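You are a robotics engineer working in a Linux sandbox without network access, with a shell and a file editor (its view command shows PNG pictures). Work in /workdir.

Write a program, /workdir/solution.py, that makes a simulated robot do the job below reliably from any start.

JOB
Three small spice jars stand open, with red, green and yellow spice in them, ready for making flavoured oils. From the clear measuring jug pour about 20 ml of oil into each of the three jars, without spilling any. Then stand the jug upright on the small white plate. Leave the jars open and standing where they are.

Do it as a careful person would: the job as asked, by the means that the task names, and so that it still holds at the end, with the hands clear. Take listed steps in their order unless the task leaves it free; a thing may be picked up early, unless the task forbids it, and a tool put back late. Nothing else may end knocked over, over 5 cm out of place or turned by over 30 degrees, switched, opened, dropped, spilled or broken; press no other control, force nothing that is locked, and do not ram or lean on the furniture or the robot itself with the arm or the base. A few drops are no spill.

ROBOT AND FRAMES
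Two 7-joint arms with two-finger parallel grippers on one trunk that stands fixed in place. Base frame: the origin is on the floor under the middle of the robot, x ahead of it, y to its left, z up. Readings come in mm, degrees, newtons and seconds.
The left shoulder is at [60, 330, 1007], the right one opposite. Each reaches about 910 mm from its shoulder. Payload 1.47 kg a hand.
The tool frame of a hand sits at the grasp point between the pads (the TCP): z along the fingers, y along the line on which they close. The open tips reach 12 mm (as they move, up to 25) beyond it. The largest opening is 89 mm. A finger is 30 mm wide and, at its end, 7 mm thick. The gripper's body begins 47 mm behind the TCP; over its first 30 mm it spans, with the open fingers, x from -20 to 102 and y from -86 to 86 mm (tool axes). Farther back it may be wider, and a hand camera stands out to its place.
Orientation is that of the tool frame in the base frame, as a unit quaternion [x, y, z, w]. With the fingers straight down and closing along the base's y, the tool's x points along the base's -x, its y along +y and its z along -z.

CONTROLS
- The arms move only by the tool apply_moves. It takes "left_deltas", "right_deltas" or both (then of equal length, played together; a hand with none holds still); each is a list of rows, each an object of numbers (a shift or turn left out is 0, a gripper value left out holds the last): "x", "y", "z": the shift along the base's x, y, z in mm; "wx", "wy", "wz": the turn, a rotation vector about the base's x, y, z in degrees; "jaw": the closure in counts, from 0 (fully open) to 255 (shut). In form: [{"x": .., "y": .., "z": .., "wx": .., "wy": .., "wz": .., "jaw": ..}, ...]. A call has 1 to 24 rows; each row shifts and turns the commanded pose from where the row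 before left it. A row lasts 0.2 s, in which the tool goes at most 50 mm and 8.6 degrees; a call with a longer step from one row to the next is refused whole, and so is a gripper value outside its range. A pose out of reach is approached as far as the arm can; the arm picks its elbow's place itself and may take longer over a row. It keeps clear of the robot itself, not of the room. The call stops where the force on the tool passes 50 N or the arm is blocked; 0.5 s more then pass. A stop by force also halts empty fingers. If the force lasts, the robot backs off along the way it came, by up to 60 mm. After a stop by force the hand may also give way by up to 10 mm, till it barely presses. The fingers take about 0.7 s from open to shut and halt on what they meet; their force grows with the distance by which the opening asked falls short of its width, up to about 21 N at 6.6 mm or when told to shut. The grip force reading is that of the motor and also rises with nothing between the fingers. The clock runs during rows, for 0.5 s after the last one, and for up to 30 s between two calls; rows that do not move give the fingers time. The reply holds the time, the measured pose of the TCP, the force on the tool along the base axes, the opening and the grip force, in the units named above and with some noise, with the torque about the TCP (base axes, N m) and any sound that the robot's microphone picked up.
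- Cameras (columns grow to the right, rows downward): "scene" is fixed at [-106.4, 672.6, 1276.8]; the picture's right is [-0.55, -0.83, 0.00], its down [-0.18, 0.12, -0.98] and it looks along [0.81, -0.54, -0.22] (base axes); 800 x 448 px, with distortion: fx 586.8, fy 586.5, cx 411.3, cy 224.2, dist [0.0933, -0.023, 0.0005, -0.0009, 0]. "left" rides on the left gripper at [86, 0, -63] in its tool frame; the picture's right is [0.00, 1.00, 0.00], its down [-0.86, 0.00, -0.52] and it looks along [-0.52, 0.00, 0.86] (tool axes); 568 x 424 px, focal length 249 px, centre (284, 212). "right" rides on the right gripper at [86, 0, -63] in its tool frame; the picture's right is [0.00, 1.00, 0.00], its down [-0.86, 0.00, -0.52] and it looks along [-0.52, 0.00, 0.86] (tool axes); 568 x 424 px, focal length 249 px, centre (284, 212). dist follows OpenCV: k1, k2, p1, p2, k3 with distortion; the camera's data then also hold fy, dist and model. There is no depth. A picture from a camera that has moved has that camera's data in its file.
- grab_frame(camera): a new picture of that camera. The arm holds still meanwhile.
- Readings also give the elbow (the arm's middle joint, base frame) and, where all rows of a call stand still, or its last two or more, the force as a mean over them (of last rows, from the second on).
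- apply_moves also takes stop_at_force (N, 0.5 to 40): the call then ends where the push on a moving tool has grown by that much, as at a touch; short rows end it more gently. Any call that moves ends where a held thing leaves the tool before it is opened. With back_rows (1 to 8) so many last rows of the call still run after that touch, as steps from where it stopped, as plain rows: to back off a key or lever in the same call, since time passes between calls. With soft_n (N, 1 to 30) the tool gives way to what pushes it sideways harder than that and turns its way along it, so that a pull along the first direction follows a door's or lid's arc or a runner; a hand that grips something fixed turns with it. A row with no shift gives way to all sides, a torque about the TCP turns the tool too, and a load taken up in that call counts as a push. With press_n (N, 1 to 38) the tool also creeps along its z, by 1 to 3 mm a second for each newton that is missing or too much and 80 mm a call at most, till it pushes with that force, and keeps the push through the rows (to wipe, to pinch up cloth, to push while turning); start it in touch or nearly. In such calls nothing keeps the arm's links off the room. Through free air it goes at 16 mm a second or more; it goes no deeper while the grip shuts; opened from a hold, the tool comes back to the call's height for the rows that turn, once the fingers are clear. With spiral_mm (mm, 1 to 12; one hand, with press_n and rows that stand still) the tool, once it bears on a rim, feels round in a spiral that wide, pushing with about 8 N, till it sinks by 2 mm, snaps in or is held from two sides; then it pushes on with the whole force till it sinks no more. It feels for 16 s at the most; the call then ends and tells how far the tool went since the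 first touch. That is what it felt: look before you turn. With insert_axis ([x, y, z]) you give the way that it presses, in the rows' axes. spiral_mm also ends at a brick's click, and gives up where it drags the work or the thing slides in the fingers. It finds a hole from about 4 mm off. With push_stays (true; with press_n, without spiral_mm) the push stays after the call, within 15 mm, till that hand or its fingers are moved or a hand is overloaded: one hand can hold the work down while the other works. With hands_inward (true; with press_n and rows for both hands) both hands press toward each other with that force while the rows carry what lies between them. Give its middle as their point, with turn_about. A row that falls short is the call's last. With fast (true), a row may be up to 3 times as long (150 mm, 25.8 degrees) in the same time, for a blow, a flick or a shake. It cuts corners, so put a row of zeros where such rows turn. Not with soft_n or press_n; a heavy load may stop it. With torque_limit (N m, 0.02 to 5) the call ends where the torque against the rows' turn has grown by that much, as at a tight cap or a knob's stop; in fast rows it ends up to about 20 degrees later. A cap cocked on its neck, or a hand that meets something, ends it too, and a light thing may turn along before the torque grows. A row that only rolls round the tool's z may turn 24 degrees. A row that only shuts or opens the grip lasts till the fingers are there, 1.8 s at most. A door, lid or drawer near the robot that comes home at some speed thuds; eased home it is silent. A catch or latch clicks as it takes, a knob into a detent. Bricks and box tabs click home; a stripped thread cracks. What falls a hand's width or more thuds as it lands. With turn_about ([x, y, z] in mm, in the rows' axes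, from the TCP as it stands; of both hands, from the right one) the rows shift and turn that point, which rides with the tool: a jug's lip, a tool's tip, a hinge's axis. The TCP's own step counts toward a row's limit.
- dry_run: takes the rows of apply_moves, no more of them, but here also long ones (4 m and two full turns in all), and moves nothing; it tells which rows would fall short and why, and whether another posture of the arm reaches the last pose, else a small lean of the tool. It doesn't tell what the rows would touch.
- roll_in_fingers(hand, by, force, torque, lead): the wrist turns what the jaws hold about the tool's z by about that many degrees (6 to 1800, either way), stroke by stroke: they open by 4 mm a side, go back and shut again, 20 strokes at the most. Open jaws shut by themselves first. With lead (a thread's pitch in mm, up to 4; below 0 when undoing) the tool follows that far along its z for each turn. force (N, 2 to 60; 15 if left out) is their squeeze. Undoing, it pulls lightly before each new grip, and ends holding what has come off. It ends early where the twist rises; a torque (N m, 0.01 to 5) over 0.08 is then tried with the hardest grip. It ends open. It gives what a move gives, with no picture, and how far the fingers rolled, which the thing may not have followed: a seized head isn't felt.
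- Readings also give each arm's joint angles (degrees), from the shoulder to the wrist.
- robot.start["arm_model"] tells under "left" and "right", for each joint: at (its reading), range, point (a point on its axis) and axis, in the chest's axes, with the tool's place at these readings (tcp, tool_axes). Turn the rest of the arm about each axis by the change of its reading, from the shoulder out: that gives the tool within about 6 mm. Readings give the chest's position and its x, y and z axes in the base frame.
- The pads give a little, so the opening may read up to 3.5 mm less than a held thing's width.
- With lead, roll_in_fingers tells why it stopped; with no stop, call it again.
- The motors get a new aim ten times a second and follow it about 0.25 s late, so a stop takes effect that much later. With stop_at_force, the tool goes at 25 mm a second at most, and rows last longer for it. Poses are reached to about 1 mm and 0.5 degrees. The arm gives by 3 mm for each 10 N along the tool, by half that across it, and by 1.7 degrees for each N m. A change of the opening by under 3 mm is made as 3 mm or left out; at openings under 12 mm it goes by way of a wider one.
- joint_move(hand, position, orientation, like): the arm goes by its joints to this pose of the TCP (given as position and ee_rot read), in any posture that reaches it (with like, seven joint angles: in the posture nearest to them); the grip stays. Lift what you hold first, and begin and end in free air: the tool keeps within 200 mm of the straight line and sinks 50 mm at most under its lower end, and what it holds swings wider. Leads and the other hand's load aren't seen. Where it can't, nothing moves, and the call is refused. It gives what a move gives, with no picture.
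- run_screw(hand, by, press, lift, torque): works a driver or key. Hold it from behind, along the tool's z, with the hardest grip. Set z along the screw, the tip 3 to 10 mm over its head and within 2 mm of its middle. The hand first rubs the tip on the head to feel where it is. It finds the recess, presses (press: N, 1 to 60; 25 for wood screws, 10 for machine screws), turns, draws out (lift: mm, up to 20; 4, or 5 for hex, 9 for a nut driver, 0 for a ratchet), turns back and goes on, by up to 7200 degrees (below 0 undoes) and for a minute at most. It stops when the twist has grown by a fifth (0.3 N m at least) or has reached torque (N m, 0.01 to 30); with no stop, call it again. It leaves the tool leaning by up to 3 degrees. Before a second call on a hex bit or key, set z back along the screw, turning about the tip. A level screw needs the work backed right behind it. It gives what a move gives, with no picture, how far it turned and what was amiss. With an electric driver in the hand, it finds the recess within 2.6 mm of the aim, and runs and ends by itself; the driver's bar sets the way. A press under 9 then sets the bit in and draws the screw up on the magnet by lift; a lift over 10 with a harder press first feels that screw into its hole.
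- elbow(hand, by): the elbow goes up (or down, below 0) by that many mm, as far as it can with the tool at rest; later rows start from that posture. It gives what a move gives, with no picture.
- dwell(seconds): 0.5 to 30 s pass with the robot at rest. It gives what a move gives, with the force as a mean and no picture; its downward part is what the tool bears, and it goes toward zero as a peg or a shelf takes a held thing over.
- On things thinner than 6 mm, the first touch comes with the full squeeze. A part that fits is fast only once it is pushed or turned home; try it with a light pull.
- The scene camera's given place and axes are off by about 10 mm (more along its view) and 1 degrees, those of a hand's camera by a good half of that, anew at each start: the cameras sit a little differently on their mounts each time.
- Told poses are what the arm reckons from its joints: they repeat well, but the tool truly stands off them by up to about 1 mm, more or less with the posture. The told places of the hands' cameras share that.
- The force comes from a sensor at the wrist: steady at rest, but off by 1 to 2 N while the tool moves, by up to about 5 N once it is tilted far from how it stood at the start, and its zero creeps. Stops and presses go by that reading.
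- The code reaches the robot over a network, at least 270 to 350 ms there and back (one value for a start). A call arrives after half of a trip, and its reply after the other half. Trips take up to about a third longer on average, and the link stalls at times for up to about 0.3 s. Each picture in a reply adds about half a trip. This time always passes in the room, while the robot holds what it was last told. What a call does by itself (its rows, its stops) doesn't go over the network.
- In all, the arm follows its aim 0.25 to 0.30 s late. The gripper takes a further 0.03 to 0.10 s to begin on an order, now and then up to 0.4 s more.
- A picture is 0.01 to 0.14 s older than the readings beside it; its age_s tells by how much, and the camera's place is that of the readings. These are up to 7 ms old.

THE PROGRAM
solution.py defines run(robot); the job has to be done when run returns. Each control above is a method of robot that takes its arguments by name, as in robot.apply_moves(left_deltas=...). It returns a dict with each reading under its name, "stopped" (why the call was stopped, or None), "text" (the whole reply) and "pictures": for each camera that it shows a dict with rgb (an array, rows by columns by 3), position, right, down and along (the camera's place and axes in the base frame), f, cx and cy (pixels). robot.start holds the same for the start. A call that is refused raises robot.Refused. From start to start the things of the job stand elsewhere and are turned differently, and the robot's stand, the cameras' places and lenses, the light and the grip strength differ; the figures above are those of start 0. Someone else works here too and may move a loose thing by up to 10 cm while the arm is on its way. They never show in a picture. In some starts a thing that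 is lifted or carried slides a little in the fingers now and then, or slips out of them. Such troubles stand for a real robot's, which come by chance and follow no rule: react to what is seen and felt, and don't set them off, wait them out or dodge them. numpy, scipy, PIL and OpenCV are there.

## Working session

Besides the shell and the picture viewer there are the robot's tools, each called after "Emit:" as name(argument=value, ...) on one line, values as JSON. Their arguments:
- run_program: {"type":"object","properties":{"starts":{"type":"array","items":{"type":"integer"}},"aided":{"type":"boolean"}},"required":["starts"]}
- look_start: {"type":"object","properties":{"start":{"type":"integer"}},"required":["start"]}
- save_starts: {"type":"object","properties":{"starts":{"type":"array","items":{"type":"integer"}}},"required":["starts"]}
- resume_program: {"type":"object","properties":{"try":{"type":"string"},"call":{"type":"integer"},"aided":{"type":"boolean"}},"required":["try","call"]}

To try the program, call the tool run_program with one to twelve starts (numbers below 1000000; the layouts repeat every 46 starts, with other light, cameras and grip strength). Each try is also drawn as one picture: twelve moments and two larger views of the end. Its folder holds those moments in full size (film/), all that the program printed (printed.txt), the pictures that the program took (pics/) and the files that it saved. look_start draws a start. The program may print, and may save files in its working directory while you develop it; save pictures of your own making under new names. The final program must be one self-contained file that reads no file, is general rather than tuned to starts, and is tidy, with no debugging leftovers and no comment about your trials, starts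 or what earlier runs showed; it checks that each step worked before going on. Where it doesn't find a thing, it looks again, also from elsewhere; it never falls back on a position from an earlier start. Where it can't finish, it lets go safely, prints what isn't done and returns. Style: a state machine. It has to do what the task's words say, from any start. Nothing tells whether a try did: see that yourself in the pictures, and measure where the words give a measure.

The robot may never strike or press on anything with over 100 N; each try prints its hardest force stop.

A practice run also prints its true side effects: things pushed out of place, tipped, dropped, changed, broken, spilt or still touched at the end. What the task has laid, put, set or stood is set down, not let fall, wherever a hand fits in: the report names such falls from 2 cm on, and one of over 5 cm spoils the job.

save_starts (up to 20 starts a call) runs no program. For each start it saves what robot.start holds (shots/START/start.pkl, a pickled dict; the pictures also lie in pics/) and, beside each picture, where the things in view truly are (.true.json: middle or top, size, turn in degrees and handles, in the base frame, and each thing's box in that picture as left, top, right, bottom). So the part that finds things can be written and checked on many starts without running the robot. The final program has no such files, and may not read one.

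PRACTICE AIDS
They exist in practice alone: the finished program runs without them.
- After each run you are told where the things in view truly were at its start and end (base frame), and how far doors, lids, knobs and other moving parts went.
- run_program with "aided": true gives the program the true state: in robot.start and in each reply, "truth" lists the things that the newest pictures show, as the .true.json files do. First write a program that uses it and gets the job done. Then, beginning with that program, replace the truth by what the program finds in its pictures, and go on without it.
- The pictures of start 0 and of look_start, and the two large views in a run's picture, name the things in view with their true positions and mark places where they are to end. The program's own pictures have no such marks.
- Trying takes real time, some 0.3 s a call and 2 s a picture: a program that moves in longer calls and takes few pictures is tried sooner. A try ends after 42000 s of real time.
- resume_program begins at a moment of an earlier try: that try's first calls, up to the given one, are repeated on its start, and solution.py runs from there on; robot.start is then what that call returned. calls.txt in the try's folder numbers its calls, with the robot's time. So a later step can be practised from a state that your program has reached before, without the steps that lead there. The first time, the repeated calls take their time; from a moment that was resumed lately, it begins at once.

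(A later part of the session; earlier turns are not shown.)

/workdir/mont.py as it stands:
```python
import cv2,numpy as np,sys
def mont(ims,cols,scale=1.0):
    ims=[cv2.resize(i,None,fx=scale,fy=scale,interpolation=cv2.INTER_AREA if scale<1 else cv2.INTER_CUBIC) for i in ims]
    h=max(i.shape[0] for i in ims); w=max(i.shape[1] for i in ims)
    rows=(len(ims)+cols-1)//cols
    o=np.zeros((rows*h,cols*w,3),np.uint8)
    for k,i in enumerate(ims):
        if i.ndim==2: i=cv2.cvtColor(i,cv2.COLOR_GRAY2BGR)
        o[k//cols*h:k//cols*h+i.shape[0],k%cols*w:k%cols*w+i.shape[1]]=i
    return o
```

View /workdir/v/scene0.png

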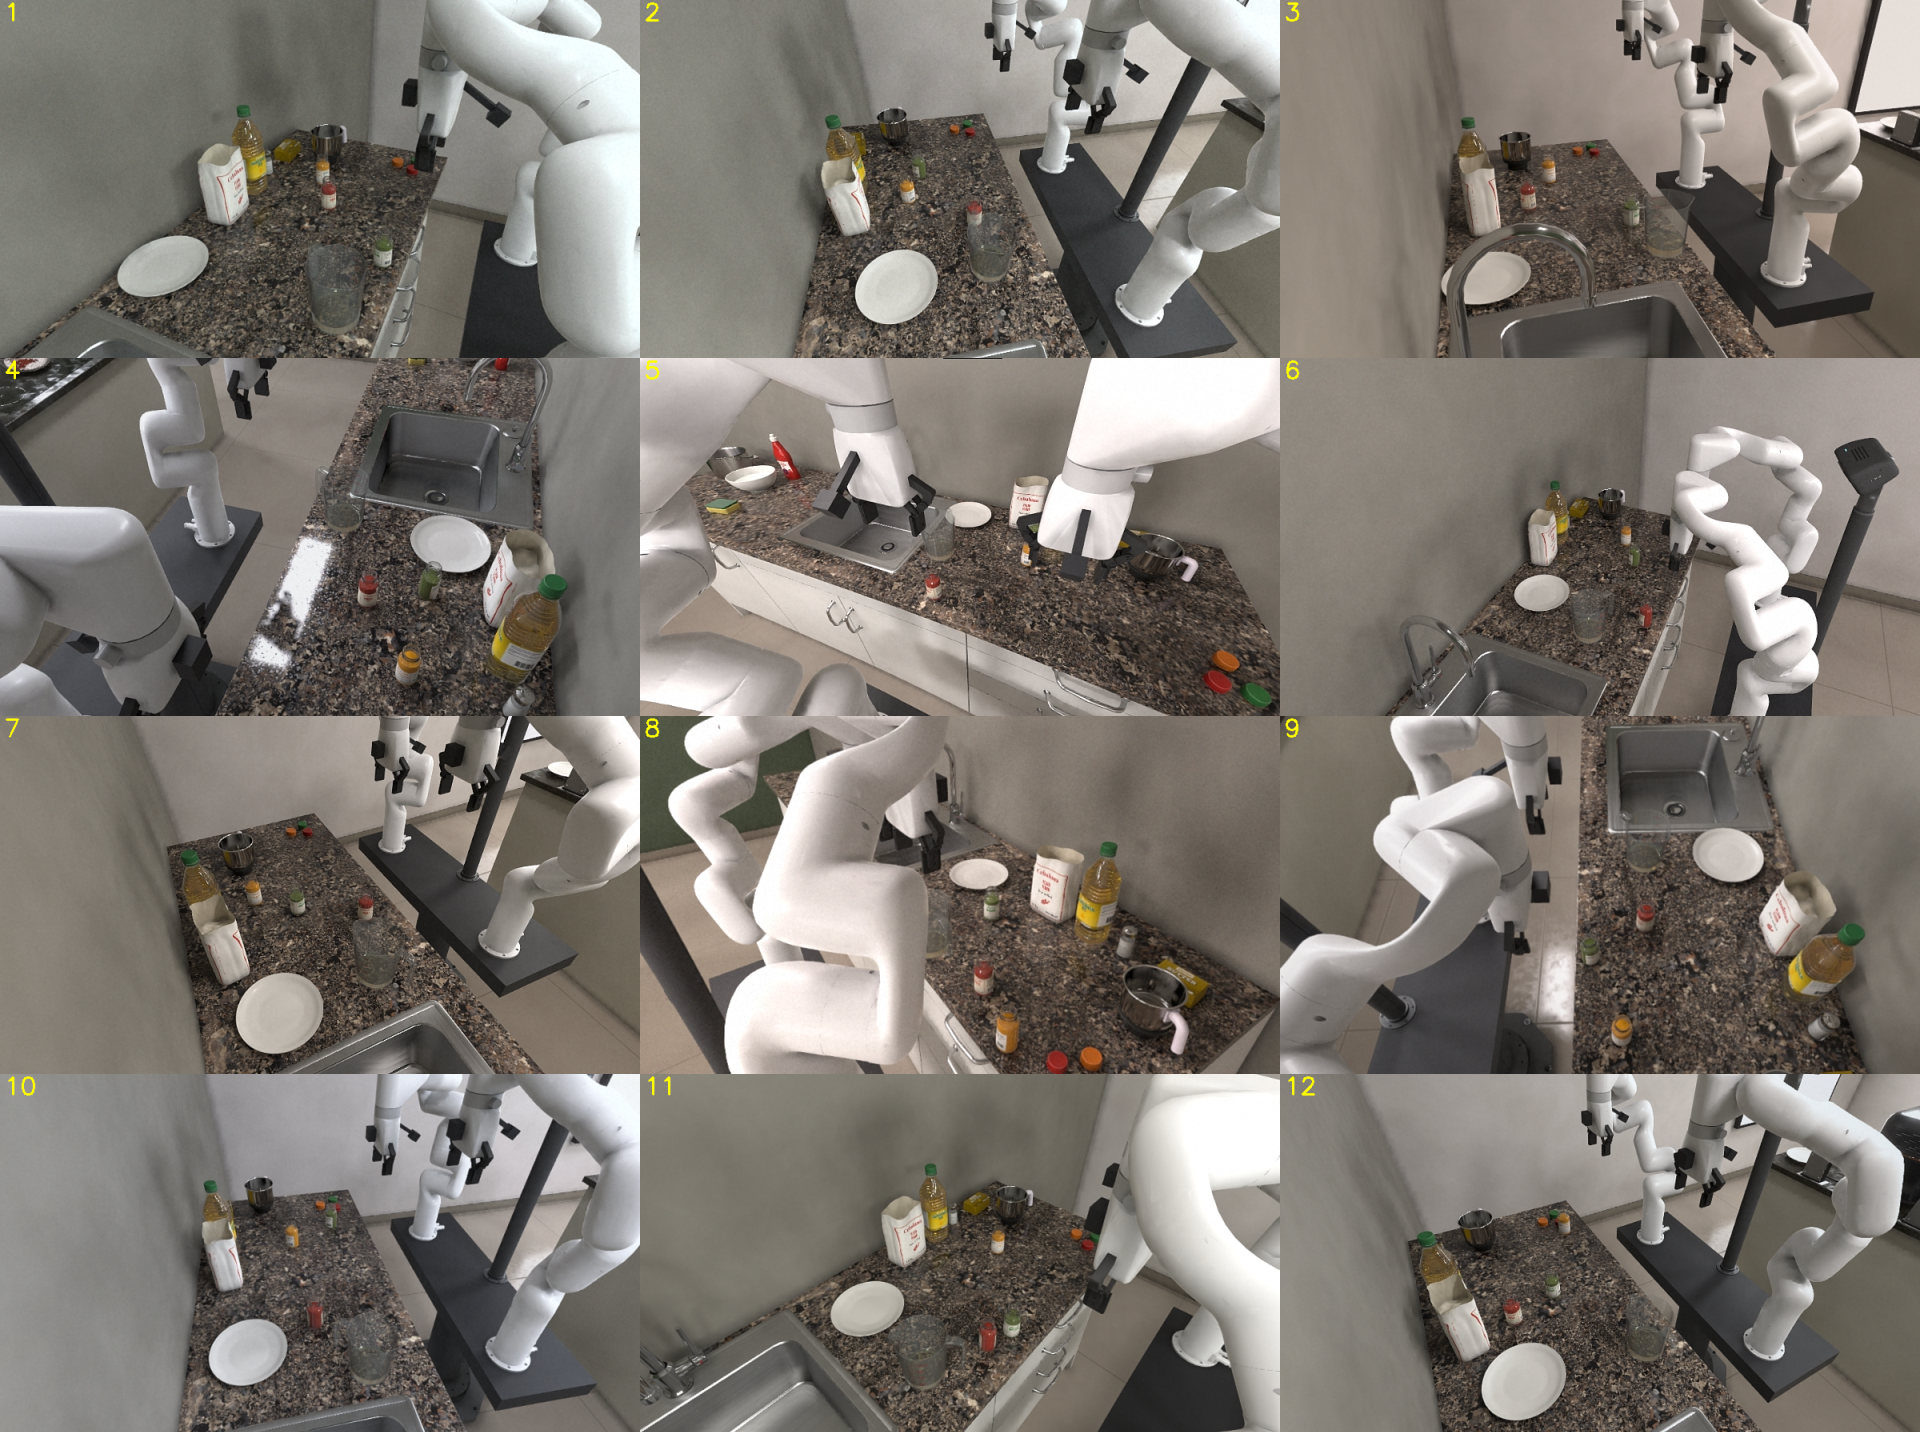

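View /workdir/v/left0.png

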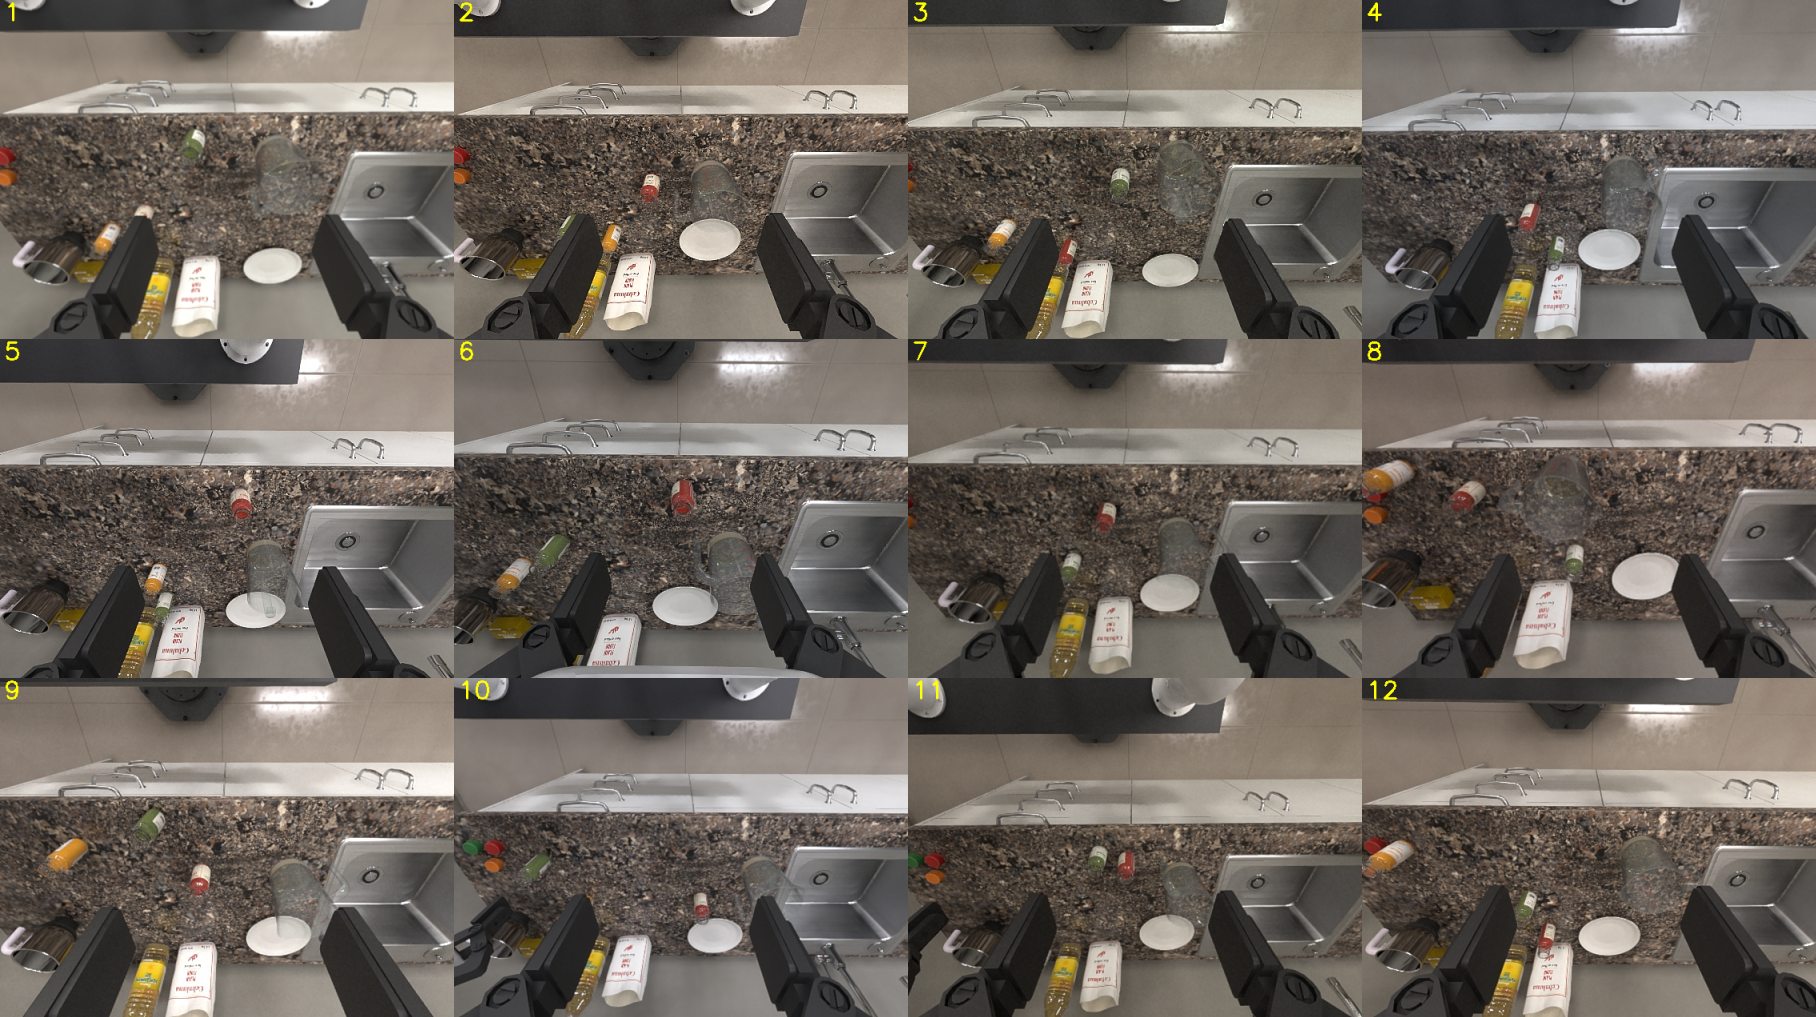

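```bash
cd /workdir; mkdir -p dev; cat > dev/base.py <<'E'
import numpy as np, cv2, pickle, time
from scipy.spatial.transform import Rotation as Rot

CAM_POS=np.array([86.,0,-63]); 
_a=np.array([-0.5175,0,0.8557]); _r=np.array([0,1.,0]); _d=np.cross(_a,_r)
CAM_ROT=np.c_[_r,_d,_a]
DOWN=np.diag([-1.,1,-1])
def unit(v): v=np.asarray(v,float); return v/np.linalg.norm(v)
def rz(a): return Rot.from_euler('z',a,degrees=True).as_matrix()
def rv(ax,a): return Rot.from_rotvec(unit(ax)*np.radians(a)).as_matrix()
def look(eye,target,xdir):
    """tool pose so that the camera is at eye, looks at target, tool x roughly xdir"""
    a=unit(np.subtract(target,eye)); d=-np.asarray(xdir,float); d=unit(d-a*(a@d)); r=np.cross(d,a)
    R=np.c_[r,d,a]@CAM_ROT.T
    return np.asarray(eye,float)-R@CAM_POS,R
class Bot:
    def __init__(s,robot):
        s.r=robot; s.last=robot.start; s.log=[]
    def pose(s,h): return np.array(s.last[h+'_position'],float),Rot.from_quat(s.last[h+'_ee_rot']).as_matrix()
    def rows(s,h,p,R,v=40,w=8,jaw=None):
        p0,R0=s.pose(h); d=p-p0; r=Rot.from_matrix(R@R0.T).as_rotvec(degrees=True)
        n=int(max(1,np.ceil(np.linalg.norm(d)/v),np.ceil(np.linalg.norm(r)/w)))
        row=dict(zip(['x','y','z','wx','wy','wz'],map(float,np.r_[d,r]/n)))
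        if jaw is not None: row['jaw']=jaw
        return [dict(row) for _ in range(n)]
    def play(s,h,rows,**kw):
        for i in range(0,len(rows),24):
            s.last=s.r.apply_moves(**{h+'_deltas':rows[i:i+24]},**kw)
            if s.last['stopped']: print('STOP',s.last['stopped']); break
        return s.last
    def go(s,h,p,R,v=40,w=8,jaw=None,**kw):
        s.play(h,s.rows(h,np.asarray(p,float),R,v,w,jaw),**kw)
        p1,R1=s.pose(h); e=np.linalg.norm(p1-p); a=np.degrees(Rot.from_matrix(R@R1.T).magnitude())
        if e>2 or a>1: print('short',h,e,a,s.last['text'][-300:])
        return s.last
    def jm(s,h,p,R,like=None):
        kw={} if like is None else dict(like=[float(x) for x in like])
        s.last=s.r.joint_move(hand=h,position=[float(x) for x in p],orientation=[float(x) for x in Rot.from_matrix(R).as_quat()],**kw)
        return s.last
    def pic(s,c,tag=''):
        o=s.r.grab_frame(camera=c); p=o['pictures'][c]
        s.log.append(dict(tag=tag,cam=c,pic=p,truth=o.get('truth'),read={k:v for k,v in s.last.items() if k not in('pictures','truth')},text=o['text']))
        return p
    def save(s): pickle.dump(s.log,open('log.pkl','wb'))
E
cat > dev/e1.py <<'E'
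def run(robot):
    b=Bot(robot); T=robot.start['truth']; print(T)
    T=T['things'] if isinstance(T,dict) else T
    jug=[t for t in T if 'jug' in t['name']][0]
    c=np.array(jug['centre']); yaw=jug['yaw']; h=rz(yaw)[:,0]
    ax=c-16*h
    views=[(ax+[0,0,300],ax,[-1,0,0]),(ax+[0,0,220],ax,[-1,0,0]),(ax+[-120,0,230],ax,[-1,0,0]),(ax+[-100,120,230],ax,[-1,1,0]),(ax+[-100,-120,230],ax,[-1,-1,0])]
    for eye,t,x in views:
        p,R=look(eye,t,x); o=b.go('left',p,R); b.pic('left')
    print(o['text']); print(o.keys(), o['pictures'].keys())
    print(b.log[-1]['text'])
    # side views, camera below the fingers
    n=rz(yaw+90)[:,0]
    p,R=b.pose('left')
    for sgn in (-1,):
        eye=ax+sgn*n*210+[0,0,20]
        for xd in ([0,0,1],[0,0,-1]):
            p,R=look(eye+[0,0,170],ax+[0,0,190],xd)
            try:
                b.jm('left',p,R); print(b.last['text']); b.pic('left')
                if xd[2]<0:
                    b.go('left',p-[0,0,100],R); b.pic('left')
                    b.go('left',p,R)
                else:
                    b.go('left',p-[0,0,110],R); b.pic('left')
                    b.go('left',p,R)
            except robot.Refused as e: print('ref',e)
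    for i in range(5):
        o=robot.dwell(seconds=2); print(o['left_force'],o['left_torque'])
    print(o['text'])
    b.save()
E
cat dev/base.py dev/e1.py > solution.py
```

```text
(no output)
```

Emit:
run_program(starts=[0], aided=true)

```text
start 0: the program ran to its end; ended at 35 s after 21 calls; force stops 0; side effects: none; picture: runs/004_start0/film.png
truly, at the start (base frame, mm): measuring jug middle [491.0, 285.0, 982.0], turned -51.0 degrees; spice jar middle [531.0, 72.0, 960.0], turned 152.0 degrees; spice jar middle [509.0, -31.0, 960.0], turned -105.0 degrees; spice jar middle [676.0, -182.0, 960.0], turned -81.0 degrees; side plate middle [816.0, 332.0, 920.0], turned 37.0 degrees; lid middle [470.0, -350.0, 919.0], turned -90.0 degrees; lid middle [470.0, -410.0, 919.0], turned -90.0 degrees; lid middle [530.0, -380.0, 919.0], turned -90.0 degrees
truly, at the end (base frame, mm): measuring jug middle [491.0, 285.0, 982.0], turned -51.0 degrees; spice jar middle [531.0, 72.0, 960.0], turned 152.0 degrees; spice jar middle [509.0, -31.0, 960.0], turned -105.0 degrees; spice jar middle [676.0, -182.0, 960.0], turned -81.0 degrees; side plate middle [816.0, 332.0, 920.0], turned 37.0 degrees; lid middle [470.0, -350.0, 919.0], turned -90.0 degrees; lid middle [470.0, -410.0, 919.0], turned -90.0 degrees; lid middle [530.0, -380.0, 919.0], turned -90.0 degrees
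right_torque: [0.0, 0.01, 0.01]
right_grip_width: 88.8
right_finger_force: 0.0
right_joint angles: [82.1, -41.8, -33.2, 86.2, -27.2, 127.3, -141.3]
right_elbow: [65.9, -495.0, 1255.1]
left joints allow a turn about the tool's z of: [110.0, -290.0]
chest position: [-0.1, -0.0, 1007.0]
chest axes: [[1.0, 0.0, 0.0], [0.0, 1.0, 0.0], [0.0, 0.0, 1.0]]
dict_keys(['stopped', 'text', 'time', 'left_position', 'left_ee_rot', 'left_force', 'left_torque', 'left_grip_width', 'left_finger_force', 'left_joint angles', 'left_elbow', 'right_position', 'right_ee_rot', 'right_force', 'right_torque', 'right_grip_width', 'right_finger_force', 'right_joint angles', 'right_elbow', "left joints allow a turn about the tool's z of", 'chest position', 'chest axes', 'truth', 'pictures']) dict_keys([])
taken
ref it found no way there; nothing moved
time: 17.3
left_position: [393.8, 227.5, 1213.2]
left_ee_rot: [-0.29, 0.822, 0.164, 0.462]
left_force: [-0.9, -0.7, -0.6]
left_torque: [0.12, -0.07, 0.0]
left_grip_width: 88.8
left_finger_force: 0.0
left_joint angles: [83.2, -38.3, -16.4, 125.9, -67.7, 106.7, -81.1]
left_elbow: [57.9, 472.9, 1267.9]
right_position: [327.2, -330.9, 1270.1]
right_ee_rot: [-0.001, 1.0, 0.001, -0.001]
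right_force: [0.0, 0.1, 0.1]
right_torque: [-0.01, 0.01, 0.01]
right_grip_width: 88.8
right_finger_force: 0.0
right_joint angles: [82.1, -41.8, -33.2, 86.2, -27.2, 127.3, -141.3]
right_elbow: [65.9, -495.0, 1255.1]
chest position: [-0.2, -0.0, 1007.0]
chest axes: [[1.0, 0.0, 0.0], [0.0, 1.0, 0.0], [0.0, 0.0, 1.0]]
[-0.8, -1.0, -0.5] [0.14, -0.05, 0.03]
[-0.8, -1.0, -0.3] [0.13, -0.04, 0.03]
[-0.8, -1.2, -0.5] [0.16, -0.06, 0.05]
[-0.7, -1.1, -0.5] [0.15, -0.05, 0.04]
[-0.6, -0.9, -0.8] [0.16, -0.07, 0.03]
time: 35.1
left_position: [394.1, 227.4, 1212.5]
left_ee_rot: [-0.29, 0.822, 0.165, 0.462]
left_force: [-0.6, -0.9, -0.8]
left_mean force: [-0.72, -0.99, -0.49]
left_torque: [0.16, -0.07, 0.03]
left_grip_width: 88.8
left_finger_force: 0.1
left_joint angles: [83.2, -38.2, -16.5, 126.0, -67.7, 106.7, -81.0]
left_elbow: [57.9, 472.0, 1267.9]
right_position: [327.4, -330.9, 1270.0]
right_ee_rot: [-0.001, 1.0, 0.0, -0.001]
right_force: [0.1, 0.1, 0.2]
right_mean force: [0.13, 0.19, 0.2]
right_torque: [-0.02, 0.02, 0.0]
right_grip_width: 88.8
right_finger_force: 0.2
right_joint angles: [82.1, -41.8, -33.2, 86.2, -27.2, 127.3, -141.3]
right_elbow: [65.9, -495.0, 1255.1]
chest position: [-0.1, -0.0, 1007.0]
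chest axes: [[1.0, 0.0, 0.0], [0.0, 1.0, 0.0], [0.0, 0.0, 1.0]]
```

```bash
cd /workdir; ls -R runs/004_start0; cat runs/004_start0/calls.txt; head -c 1500 runs/004_start0/printed.txt; python3 -c "
from mont import *
import pickle
L=pickle.load(open('runs/004_start0/log.pkl','rb'))
print(L[0]['pic'].keys(), L[0]['pic']['position'],L[0]['pic']['right'])
cv2.imwrite('v/a.png',mont([l['pic']['rgb'][:,:,::-1] for l in L[:6]],3,1.15))
cv2.imwrite('v/b.png',mont([l['pic']['rgb'][40:380,110:460,::-1] for l in (L[1],L[6])],2,2.7))
"
```

```text
runs/004_start0:
calls.txt
film
film.png
log.pkl
pics
printed.txt
solution.py

runs/004_start0/film:
00_0s.png
01_8s.png
02_8s.png
03_15s.png
04_15s.png
05_21s.png
06_21s.png
07_27s.png
08_27s.png
09_32s.png
10_32s.png
11_35s.png

runs/004_start0/pics:
000_left.json
000_left.png
000_right.json
000_right.png
000_scene.json
000_scene.png
002_left.json
002_left.png
004_left.json
004_left.png
007_left.json
007_left.png
009_left.json
009_left.png
012_left.json
012_left.png
015_left.json
015_left.png
017_left.json
017_left.png
1 2.3 s apply_moves
2 2.6 s grab_frame
3 4.3 s apply_moves
4 4.6 s grab_frame
5 7.5 s apply_moves
6 7.8 s grab_frame
7 10.2 s apply_moves
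8 10.5 s grab_frame
9 14.7 s apply_moves
10 15.0 s grab_frame
11 17.3 s joint_move
12 17.6 s grab_frame
13 19.2 s apply_moves
14 19.5 s grab_frame
15 21.1 s apply_moves
16 23.9 s dwell
17 26.7 s dwell
18 29.5 s dwell
19 32.3 s dwell
20 35.1 s dwell
[{'name': 'measuring jug', 'centre': [491.0, 285.0, 982.0], 'size': [173.0, 120.0, 145.0], 'yaw': -51.0, 'tilt': 0, 'foot_top_z': [910.0, 1055.0], 'handles': [[541.0, 222.0, 990.0]]}, {'name': 'spice jar', 'centre': [531.0, 72.0, 960.0], 'size': [43.0, 43.0, 100.0], 'yaw': 152.0, 'tilt': 0, 'foot_top_z': [910.0, 1010.0]}, {'name': 'spice jar', 'centre': [509.0, -31.0, 960.0], 'size': [43.0, 43.0, 100.0], 'yaw': -105.0, 'tilt': 0, 'foot_top_z': [910.0, 1010.0]}, {'name': 'spice jar', 'centre': [676.0, -182.0, 960.0], 'size': [43.0, 43.0, 100.0], 'yaw': -81.0, 'tilt': 0, 'foot_top_z': [910.0, 1010.0]}, {'name': 'side plate', 'centre': [816.0, 332.0, 920.0], 'size': [200.0, 197.0, 20.0], 'yaw': 37.0, 'tilt': 0, 'foot_top_z': [910.0, 930.0]}, {'name': 'lid', 'centre': [470.0, -350.0, 919.0], 'size': [39.0, 39.0, 18.0], 'yaw': -90.0, 'tilt': 0, 'foot_top_z': [910.0, 928.0]}, {'name': 'lid', 'centre': [470.0, -410.0, 919.0], 'size': [39.0, 39.0, 18.0], 'yaw': -90.0, 'tilt': 0, 'foot_top_z': [910.0, 928.0]}, {'name': 'lid', 'centre': [530.0, -380.0, 919.0], 'size': [39.0, 39.0, 18.0], 'yaw': -90.0, 'tilt': 0, 'foot_top_z': [910.0, 928.0]}]
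short left 39.627063913056006 5.5123416168576105 8
right_finger_force: 0.0
right_joint angles: [82.1, -41.8, -33.2, 86.2, -27.2, 127.3, -141.3]
right_elbow: [65.9, -495.0, 1255.1]
left joints allow a turn about the tool's z of: [0.0, -350.0]
chest position: [-0.1, -0.0, 1007.0]
chest axes: [[1.0, 0.0, 0.0001], [0.0, 1.0, 0.0], [-0.0001, 0.0, 1.0]]dict_keys(['position', 'right', 'down', 'along', 'f', 'cx', 'cy', 'age_s', 'rgb']) [ 440.4  278.1 1291.4] [0.0029 1.     0.003 ]
```

View /workdir/v/a.png

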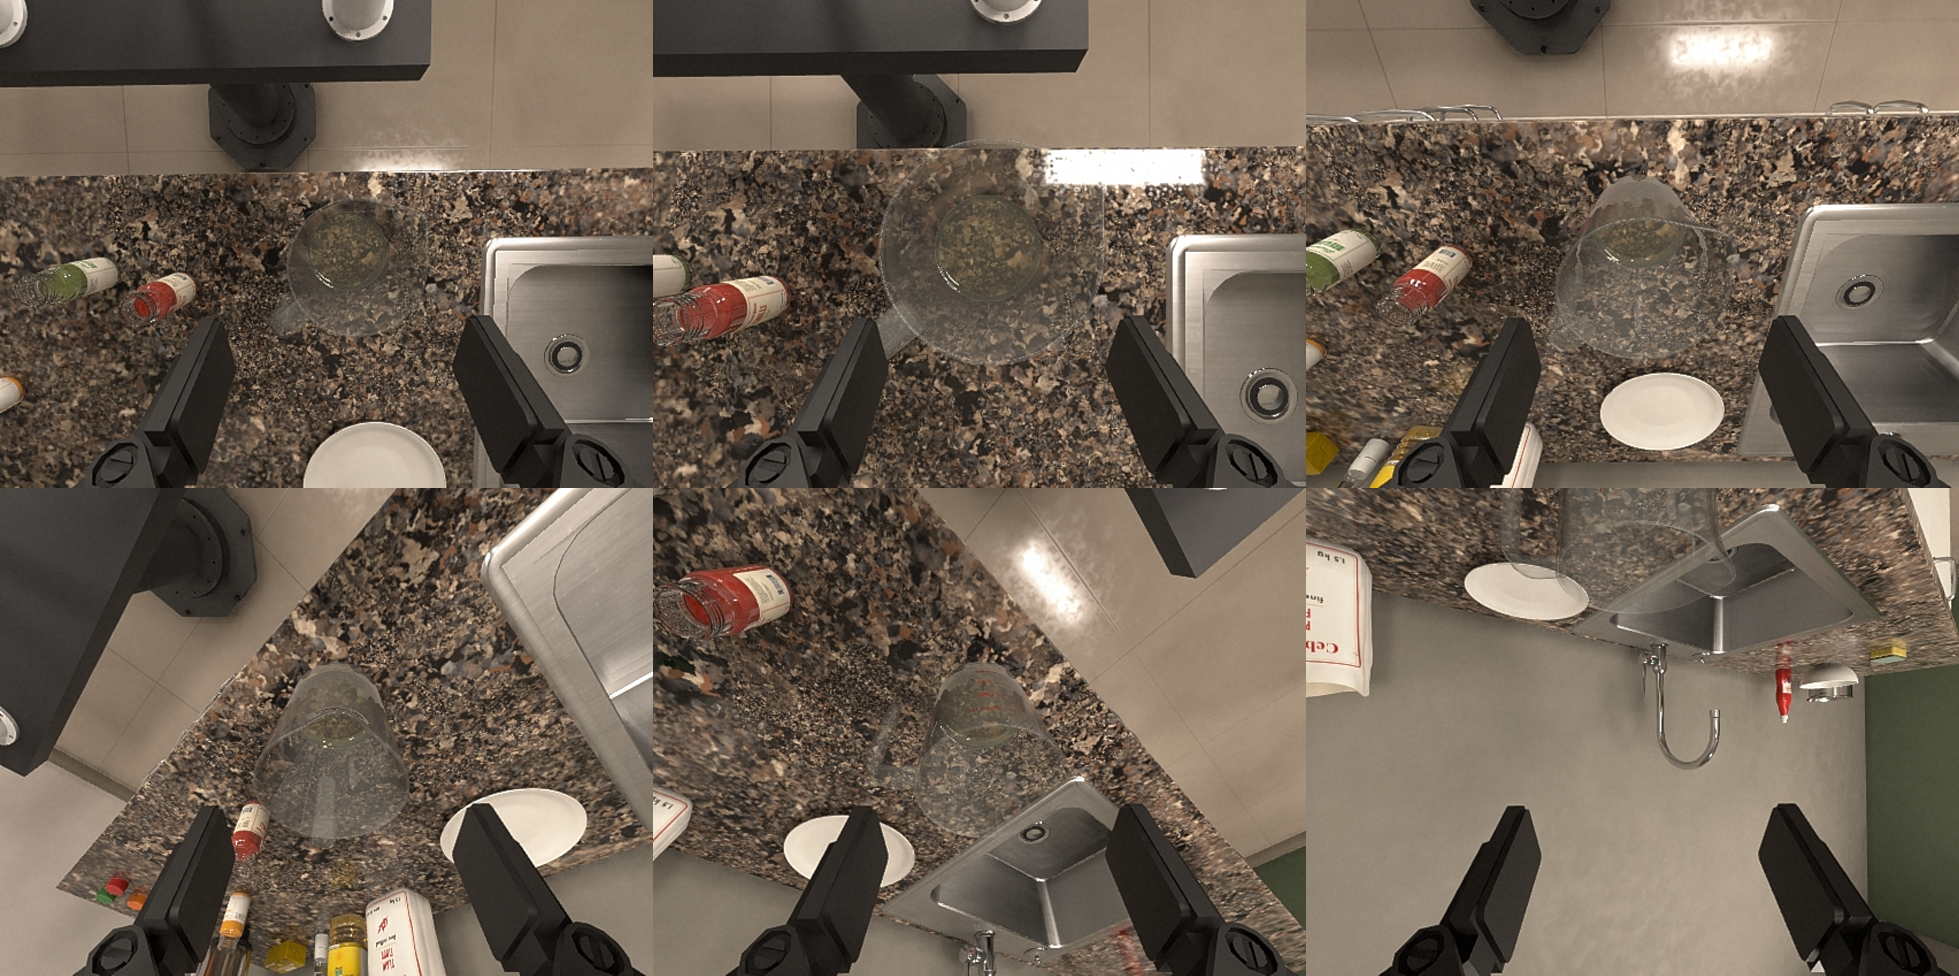

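View /workdir/v/b.png

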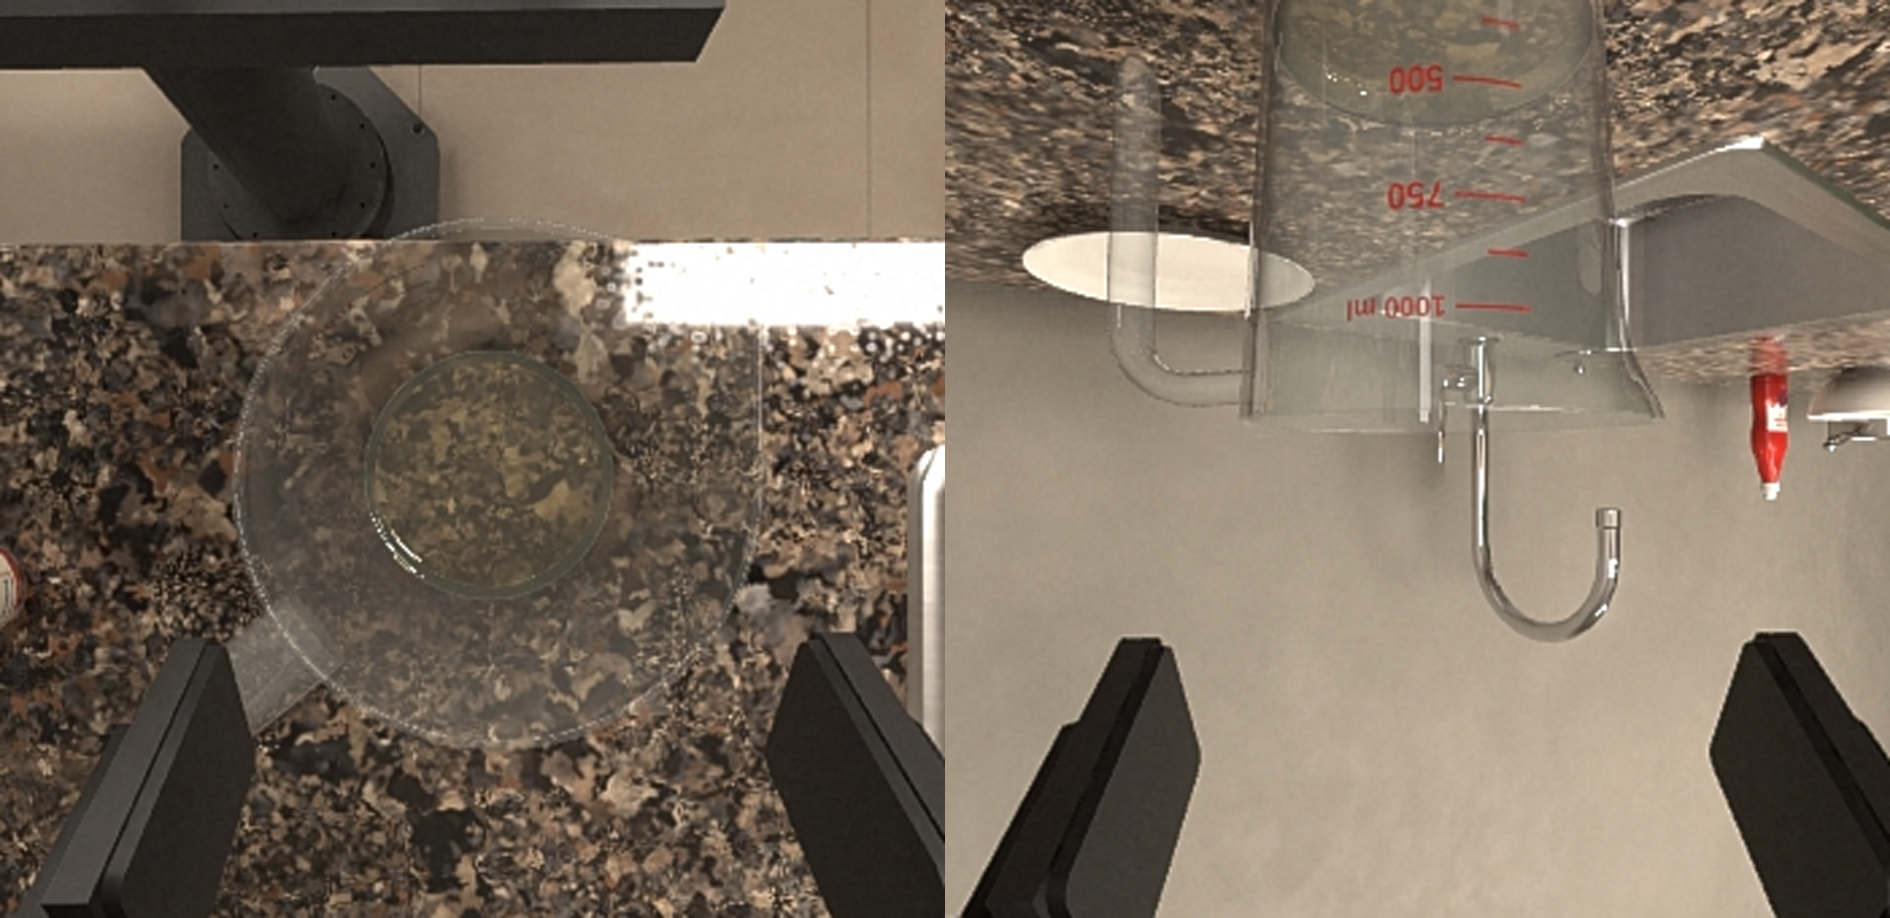

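```bash
cd /workdir; cat > dev/vis.py <<'E'
import numpy as np, cv2
from scipy.spatial.transform import Rotation as Rot
from scipy.optimize import least_squares
def told(p):
    R=np.c_[p['right'],p['down'],p['along']]; u,_,v=np.linalg.svd(R); return np.array(p['position'],float),u@v
def cam(p,c):
    o,R=told(p); return o+R@c[:3],R@Rot.from_rotvec(c[3:6]).as_matrix()
def proj(p,c,X):
    o,R=cam(p,c); q=(np.asarray(X)-o)@R
    return np.stack([p['cx']+p['f']*q[...,0]/q[...,2],p['cy']+p['f']*q[...,1]/q[...,2]],-1)-0.5
def rays(p,c,uv):
    o,R=cam(p,c); uv=np.asarray(uv,float)+0.5
    d=np.stack([(uv[...,0]-p['cx'])/p['f'],(uv[...,1]-p['cy'])/p['f'],np.ones(uv.shape[:-1])],-1)@R.T
    return o,d
def onz(p,c,uv,z):
    o,d=rays(p,c,uv); return o+d*((z-o[2])/d[...,2])[...,None]
def ortho(p,c,z,x0,x1,y0,y1,res,img=None):
    X,Y=np.meshgrid(np.arange(x0,x1,res),np.arange(y0,y1,res),indexing='ij')
    P=np.stack([X,Y,np.full_like(X,z,dtype=float)],-1)
    o,R=cam(p,c); front=((P-o)@R[:,2])>10
    uv=proj(p,c,P).astype(np.float32); uv[~front]=-10
    return cv2.remap(p['rgb'] if img is None else img,uv[...,0],uv[...,1],cv2.INTER_LINEAR),uv
def calibrate(pics,z0=910.,it=2,verbose=True):
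    c=np.zeros(6); z=z0
    sift=cv2.SIFT_create(3000); F=[]
    for p in pics:
        o,uv=ortho(p,c,z,300,1000,-500,600,1.25)
        k,d=sift.detectAndCompute(cv2.cvtColor(o,cv2.COLOR_RGB2GRAY),cv2.erode((o.sum(2)>0).astype(np.uint8),np.ones((9,9))))
        xy=np.array([[300+q.pt[1]*1.25,-500+q.pt[0]*1.25,z] for q in k]).reshape(-1,3)
        F.append((xy,proj(p,c,xy),d))
    M=[]; bf=cv2.BFMatcher()
    for i in range(len(pics)):
        for j in range(i):
            if len(F[i][0])<5 or len(F[j][0])<5: continue
            m=[(a.queryIdx,a.trainIdx) for a,b in bf.knnMatch(F[i][2],F[j][2],k=2) if a.distance<0.75*b.distance]
            m=np.array([x for x in m if np.linalg.norm(F[i][0][x[0]]-F[j][0][x[1]])<40])
            if len(m)>10: M.append((i,j,F[i][1][m[:,0]],F[j][1][m[:,1]]))
    def res(x):
        return np.concatenate([(onz(pics[i],x,a,x[6])-onz(pics[j],x,b,x[6]))[:,:2].ravel() for i,j,a,b in M]+[x[:3]/10,x[3:6]/0.02])
    s=least_squares(res,np.r_[c,z],loss='soft_l1',x_scale=[1,1,1,.003,.003,.003,1])
    s=least_squares(res,s.x,loss='cauchy',f_scale=0.7,x_scale=[1,1,1,.003,.003,.003,1])
    if verbose: print([(i,j,len(a)) for i,j,a,b in M],s.x[:3].round(2),np.degrees(s.x[3:6]).round(2),s.x[6].round(2),np.median(abs(s.fun)))
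    return s.x
E
cat > t1.py <<'E'
import sys; sys.path.insert(0,'dev')
from vis import *; from mont import *; from base import rz
import pickle
L=pickle.load(open('runs/004_start0/log.pkl','rb'))
P=[l['pic'] for l in L]
c=calibrate(P); np.save('c0.npy',c)
# jug-frame rectified views
C=np.array([491,285,910.]); R=rz(-51.3)
def plane(p,o,u,v,ur,vr,res=0.25):
    U,V=np.meshgrid(np.arange(*ur,res),np.arange(*vr,res))
    X=o+U[...,None]*u+V[...,None]*v
    uv=proj(p,c,X).astype(np.float32)
    im=cv2.remap(p['rgb'][:,:,::-1],uv[...,0],uv[...,1],cv2.INTER_CUBIC)
    for a in range(ur[0],ur[1],10):
        for b in range(vr[0],vr[1],10):
            cv2.circle(im,(int((a-ur[0])/res),int((b-vr[0])/res)),3 if a%50==0 and b%50==0 else 1,(0,255,255),-1)
    return im
a=plane(P[1],C+[0,0,145],R[:,0],R[:,1],(-100,100),(-80,80))
b=plane(P[6],C,R[:,0],-R[:,2],(-100,100),(-160,0))
d=plane(P[0],C+[0,0,138],R[:,0],R[:,1],(-100,100),(-80,80))
e=plane(P[1],C+[0,0,17],R[:,0],R[:,1],(-100,100),(-80,80))
cv2.imwrite('v/a.png',mont([a,b,d,e],2))
E
python3 t1.py
```

```text
[(1, 0, 818), (2, 0, 961), (2, 1, 618), (3, 0, 740), (3, 1, 496), (3, 2, 879), (4, 0, 707), (4, 1, 463), (4, 2, 833), (4, 3, 594), (5, 0, 178), (5, 1, 77), (5, 2, 194), (5, 3, 174), (5, 4, 340), (6, 0, 257), (6, 1, 103), (6, 2, 274), (6, 3, 196), (6, 4, 460), (6, 5, 204)] [-5.41 -3.97 -3.26] [-0.04 -0.4   0.61] 909.81 0.24213793448691945
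```

View /workdir/v/a.png

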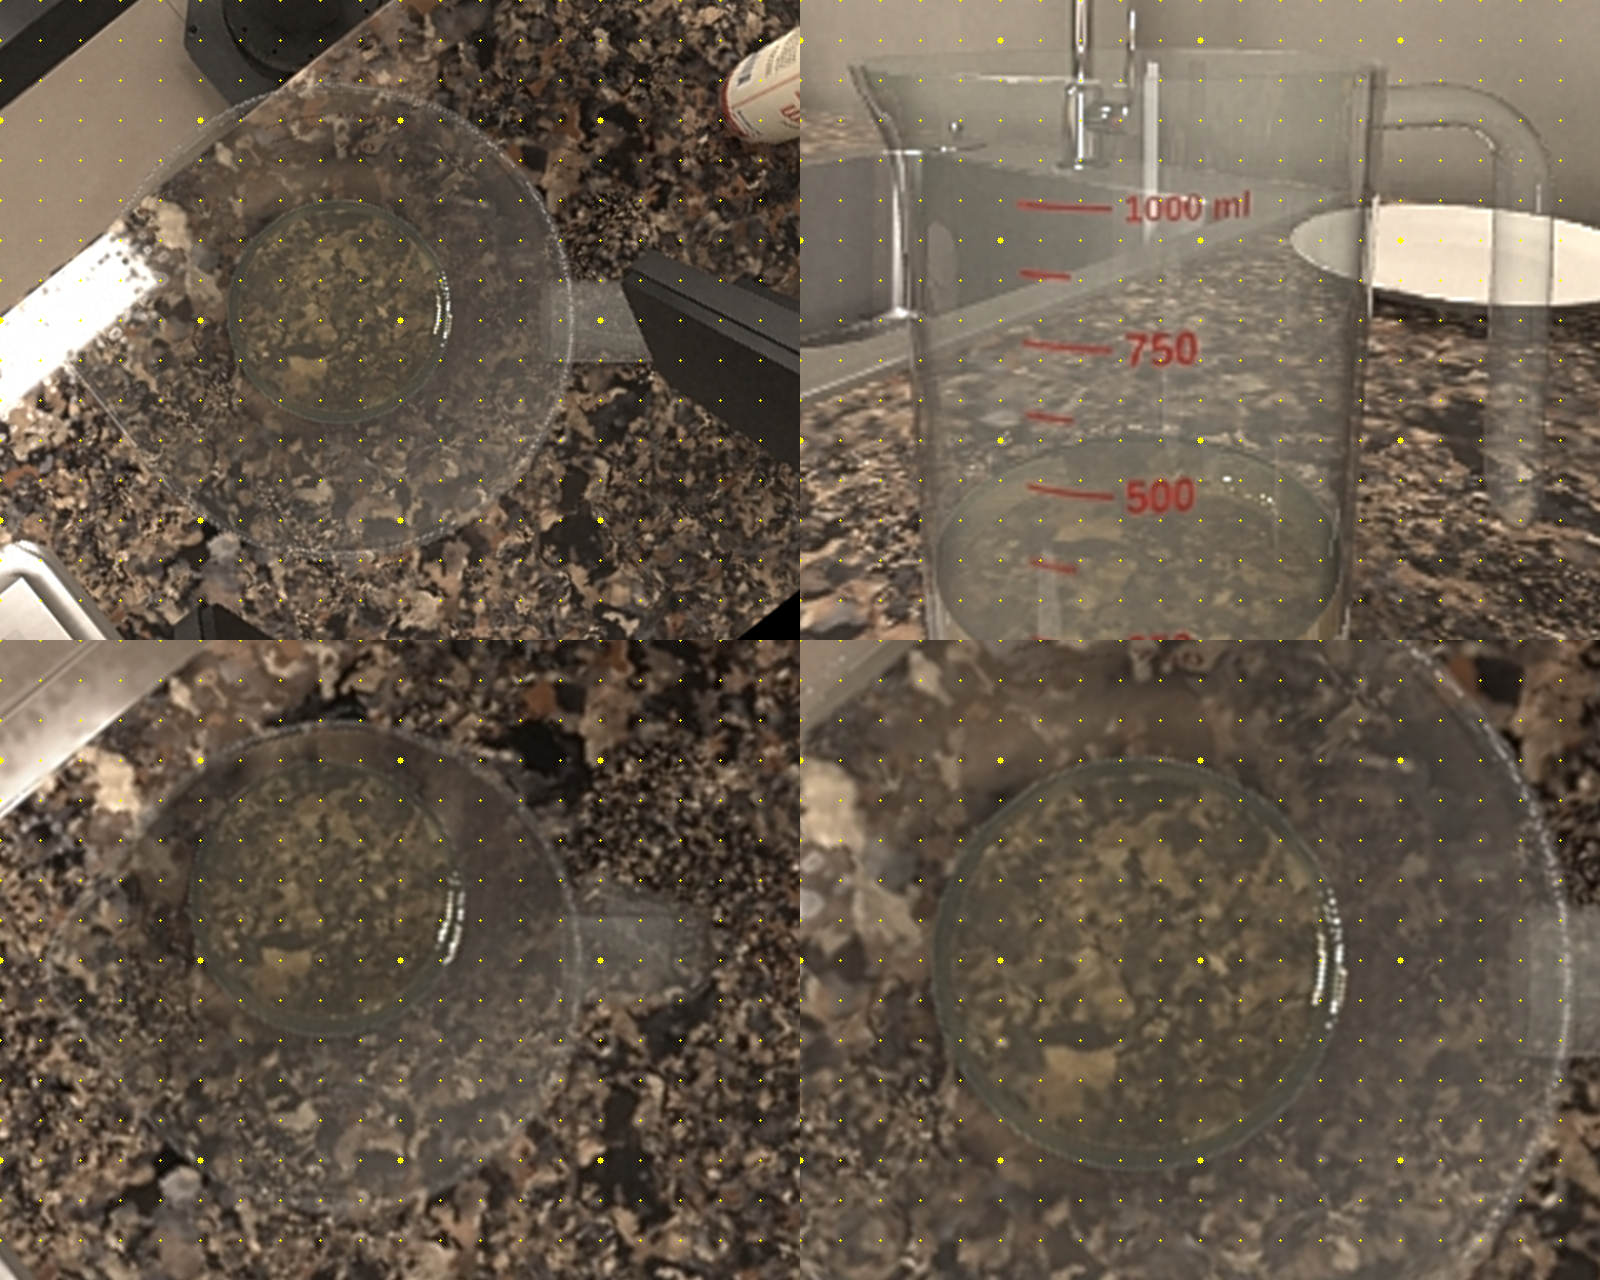

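```bash
cd /workdir
cat > dev/kin.py <<'E'
import numpy as np
from scipy.spatial.transform import Rotation as Rot
class Kin:
    def __init__(s,start,h):
        m=start['arm_model'][h]; s.at=np.radians(m['at']); s.rng=np.radians(m['range'])
        c=np.array(start['chest position']); s.pt=np.array(m['point'])+c; s.ax=np.array(m['axis']); s.ax/=np.linalg.norm(s.ax,axis=1)[:,None]
        s.tcp=np.array(m['tcp'])+c; s.R0=np.array(m['tool_axes']).T
        s.K=np.array([[[0,-a[2],a[1]],[a[2],0,-a[0]],[-a[1],a[0],0]] for a in s.ax]); s.K2=s.K@s.K
    def fk(s,q):
        d=q-s.at; E=np.eye(3)+np.sin(d)[:,None,None]*s.K+(1-np.cos(d))[:,None,None]*s.K2
        R=np.eye(3); t=np.zeros(3); P=np.empty((7,3)); A=np.empty((7,3))
        for i in range(7):
            P[i]=R@s.pt[i]+t; A[i]=R@s.ax[i]; R=R@E[i]; t=P[i]-R@s.pt[i]
        return R@s.tcp+t,R@s.R0,P,A
    def ik(s,p,R,q,it=30):
        q=q.copy()
        for _ in range(it):
            p1,R1,P,A=s.fk(q)
            e=np.r_[(p-p1)/300,Rot.from_matrix(R@R1.T).as_rotvec()]
            if np.abs(e).max()<2e-3: return q,True
            J=np.r_[np.cross(A,p1-P).T/300,A.T]
            dq=J.T@np.linalg.solve(J@J.T+1e-3*np.eye(6),e); dq*=min(1,0.4/np.abs(dq).max())
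            q=np.clip(q+dq,s.rng[:,0]+.05,s.rng[:,1]-.05)
        return q,False
E
python3 -c "
import sys,pickle; sys.path.insert(0,'dev')
from kin import *
st=pickle.load(open('shots/0/start.pkl','rb')); k=Kin(st,'left')
np.set_printoptions(precision=2,suppress=True)
for l in pickle.load(open('runs/004_start0/log.pkl','rb')):
    r=l['read']; p,R,P,A=k.fk(np.radians(r['left_joint angles'])); print(r['left_joint angles'],p-r['left_position'],np.degrees(Rot.from_matrix(R.T@Rot.from_quat(r['left_ee_rot']).as_matrix()).magnitude()),P[3]-r['left_elbow'])
print(k.fk(np.zeros(7)))
"
```

```text
[6.4, 37.2, -4.8, 21.6, 6.6, 146.8, -173.4] [0.03 0.72 0.13] 0.09796333866300018 [-0.17 -0.05 -0.29]
[3.7, 31.4, -1.9, 50.5, 3.2, 129.2, -176.5] [ 0.38  0.32 -0.11] 0.07351494079425856 [ 0.13 -0.02 -0.29]
[17.0, -13.1, -10.2, 100.8, -2.0, 95.9, -173.1] [-0.08 -0.03 -0.3 ] 0.14696398641828262 [ 0.25 -0.72 -0.05]
[109.7, -68.8, -44.3, 96.5, -52.5, 125.3, -175.3] [-0.    0.34  0.41] 0.16945867901998482 [-0.19  0.1  -0.03]
[104.6, -39.3, -55.7, 96.9, -35.6, 108.8, -89.4] [-0.27  0.07 -0.  ] 0.024157948751331204 [-0.14  0.49 -0.36]
[83.2, -38.3, -16.4, 125.9, -67.7, 106.7, -81.1] [ 0.03 -0.14  0.35] 0.08828957958462723 [-0.1  -0.1   0.23]
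[82.8, -40.0, -20.2, 141.0, -68.4, 99.2, -69.1] [-0.03 -0.09 -0.08] 0.0205337450155666 [ 0.12 -0.35  0.29]
(array([ -41.16,  329.99, 1889.35]), array([[-1.,  0., -0.],
       [-0., -1., -0.],
       [-0., -0.,  1.]]), array([[  59.9 ,  330.  , 1007.  ],
       [  59.9 ,  330.  , 1007.  ],
       [  59.93,  329.96, 1300.04],
       [ 112.42,  329.99, 1299.96],
       [  34.88,  329.99, 1642.53],
       [  34.88,  329.99, 1642.53],
       [ -41.1 ,  330.02, 1739.55]]), array([[ 0.,  0., -1.],
       [ 0.,  1.,  0.],
       [-0.,  0., -1.],
       [ 0.,  1.,  0.],
       [-0., -0., -1.],
       [-0.,  1.,  0.],
       [ 0.,  0., -1.]]))
```

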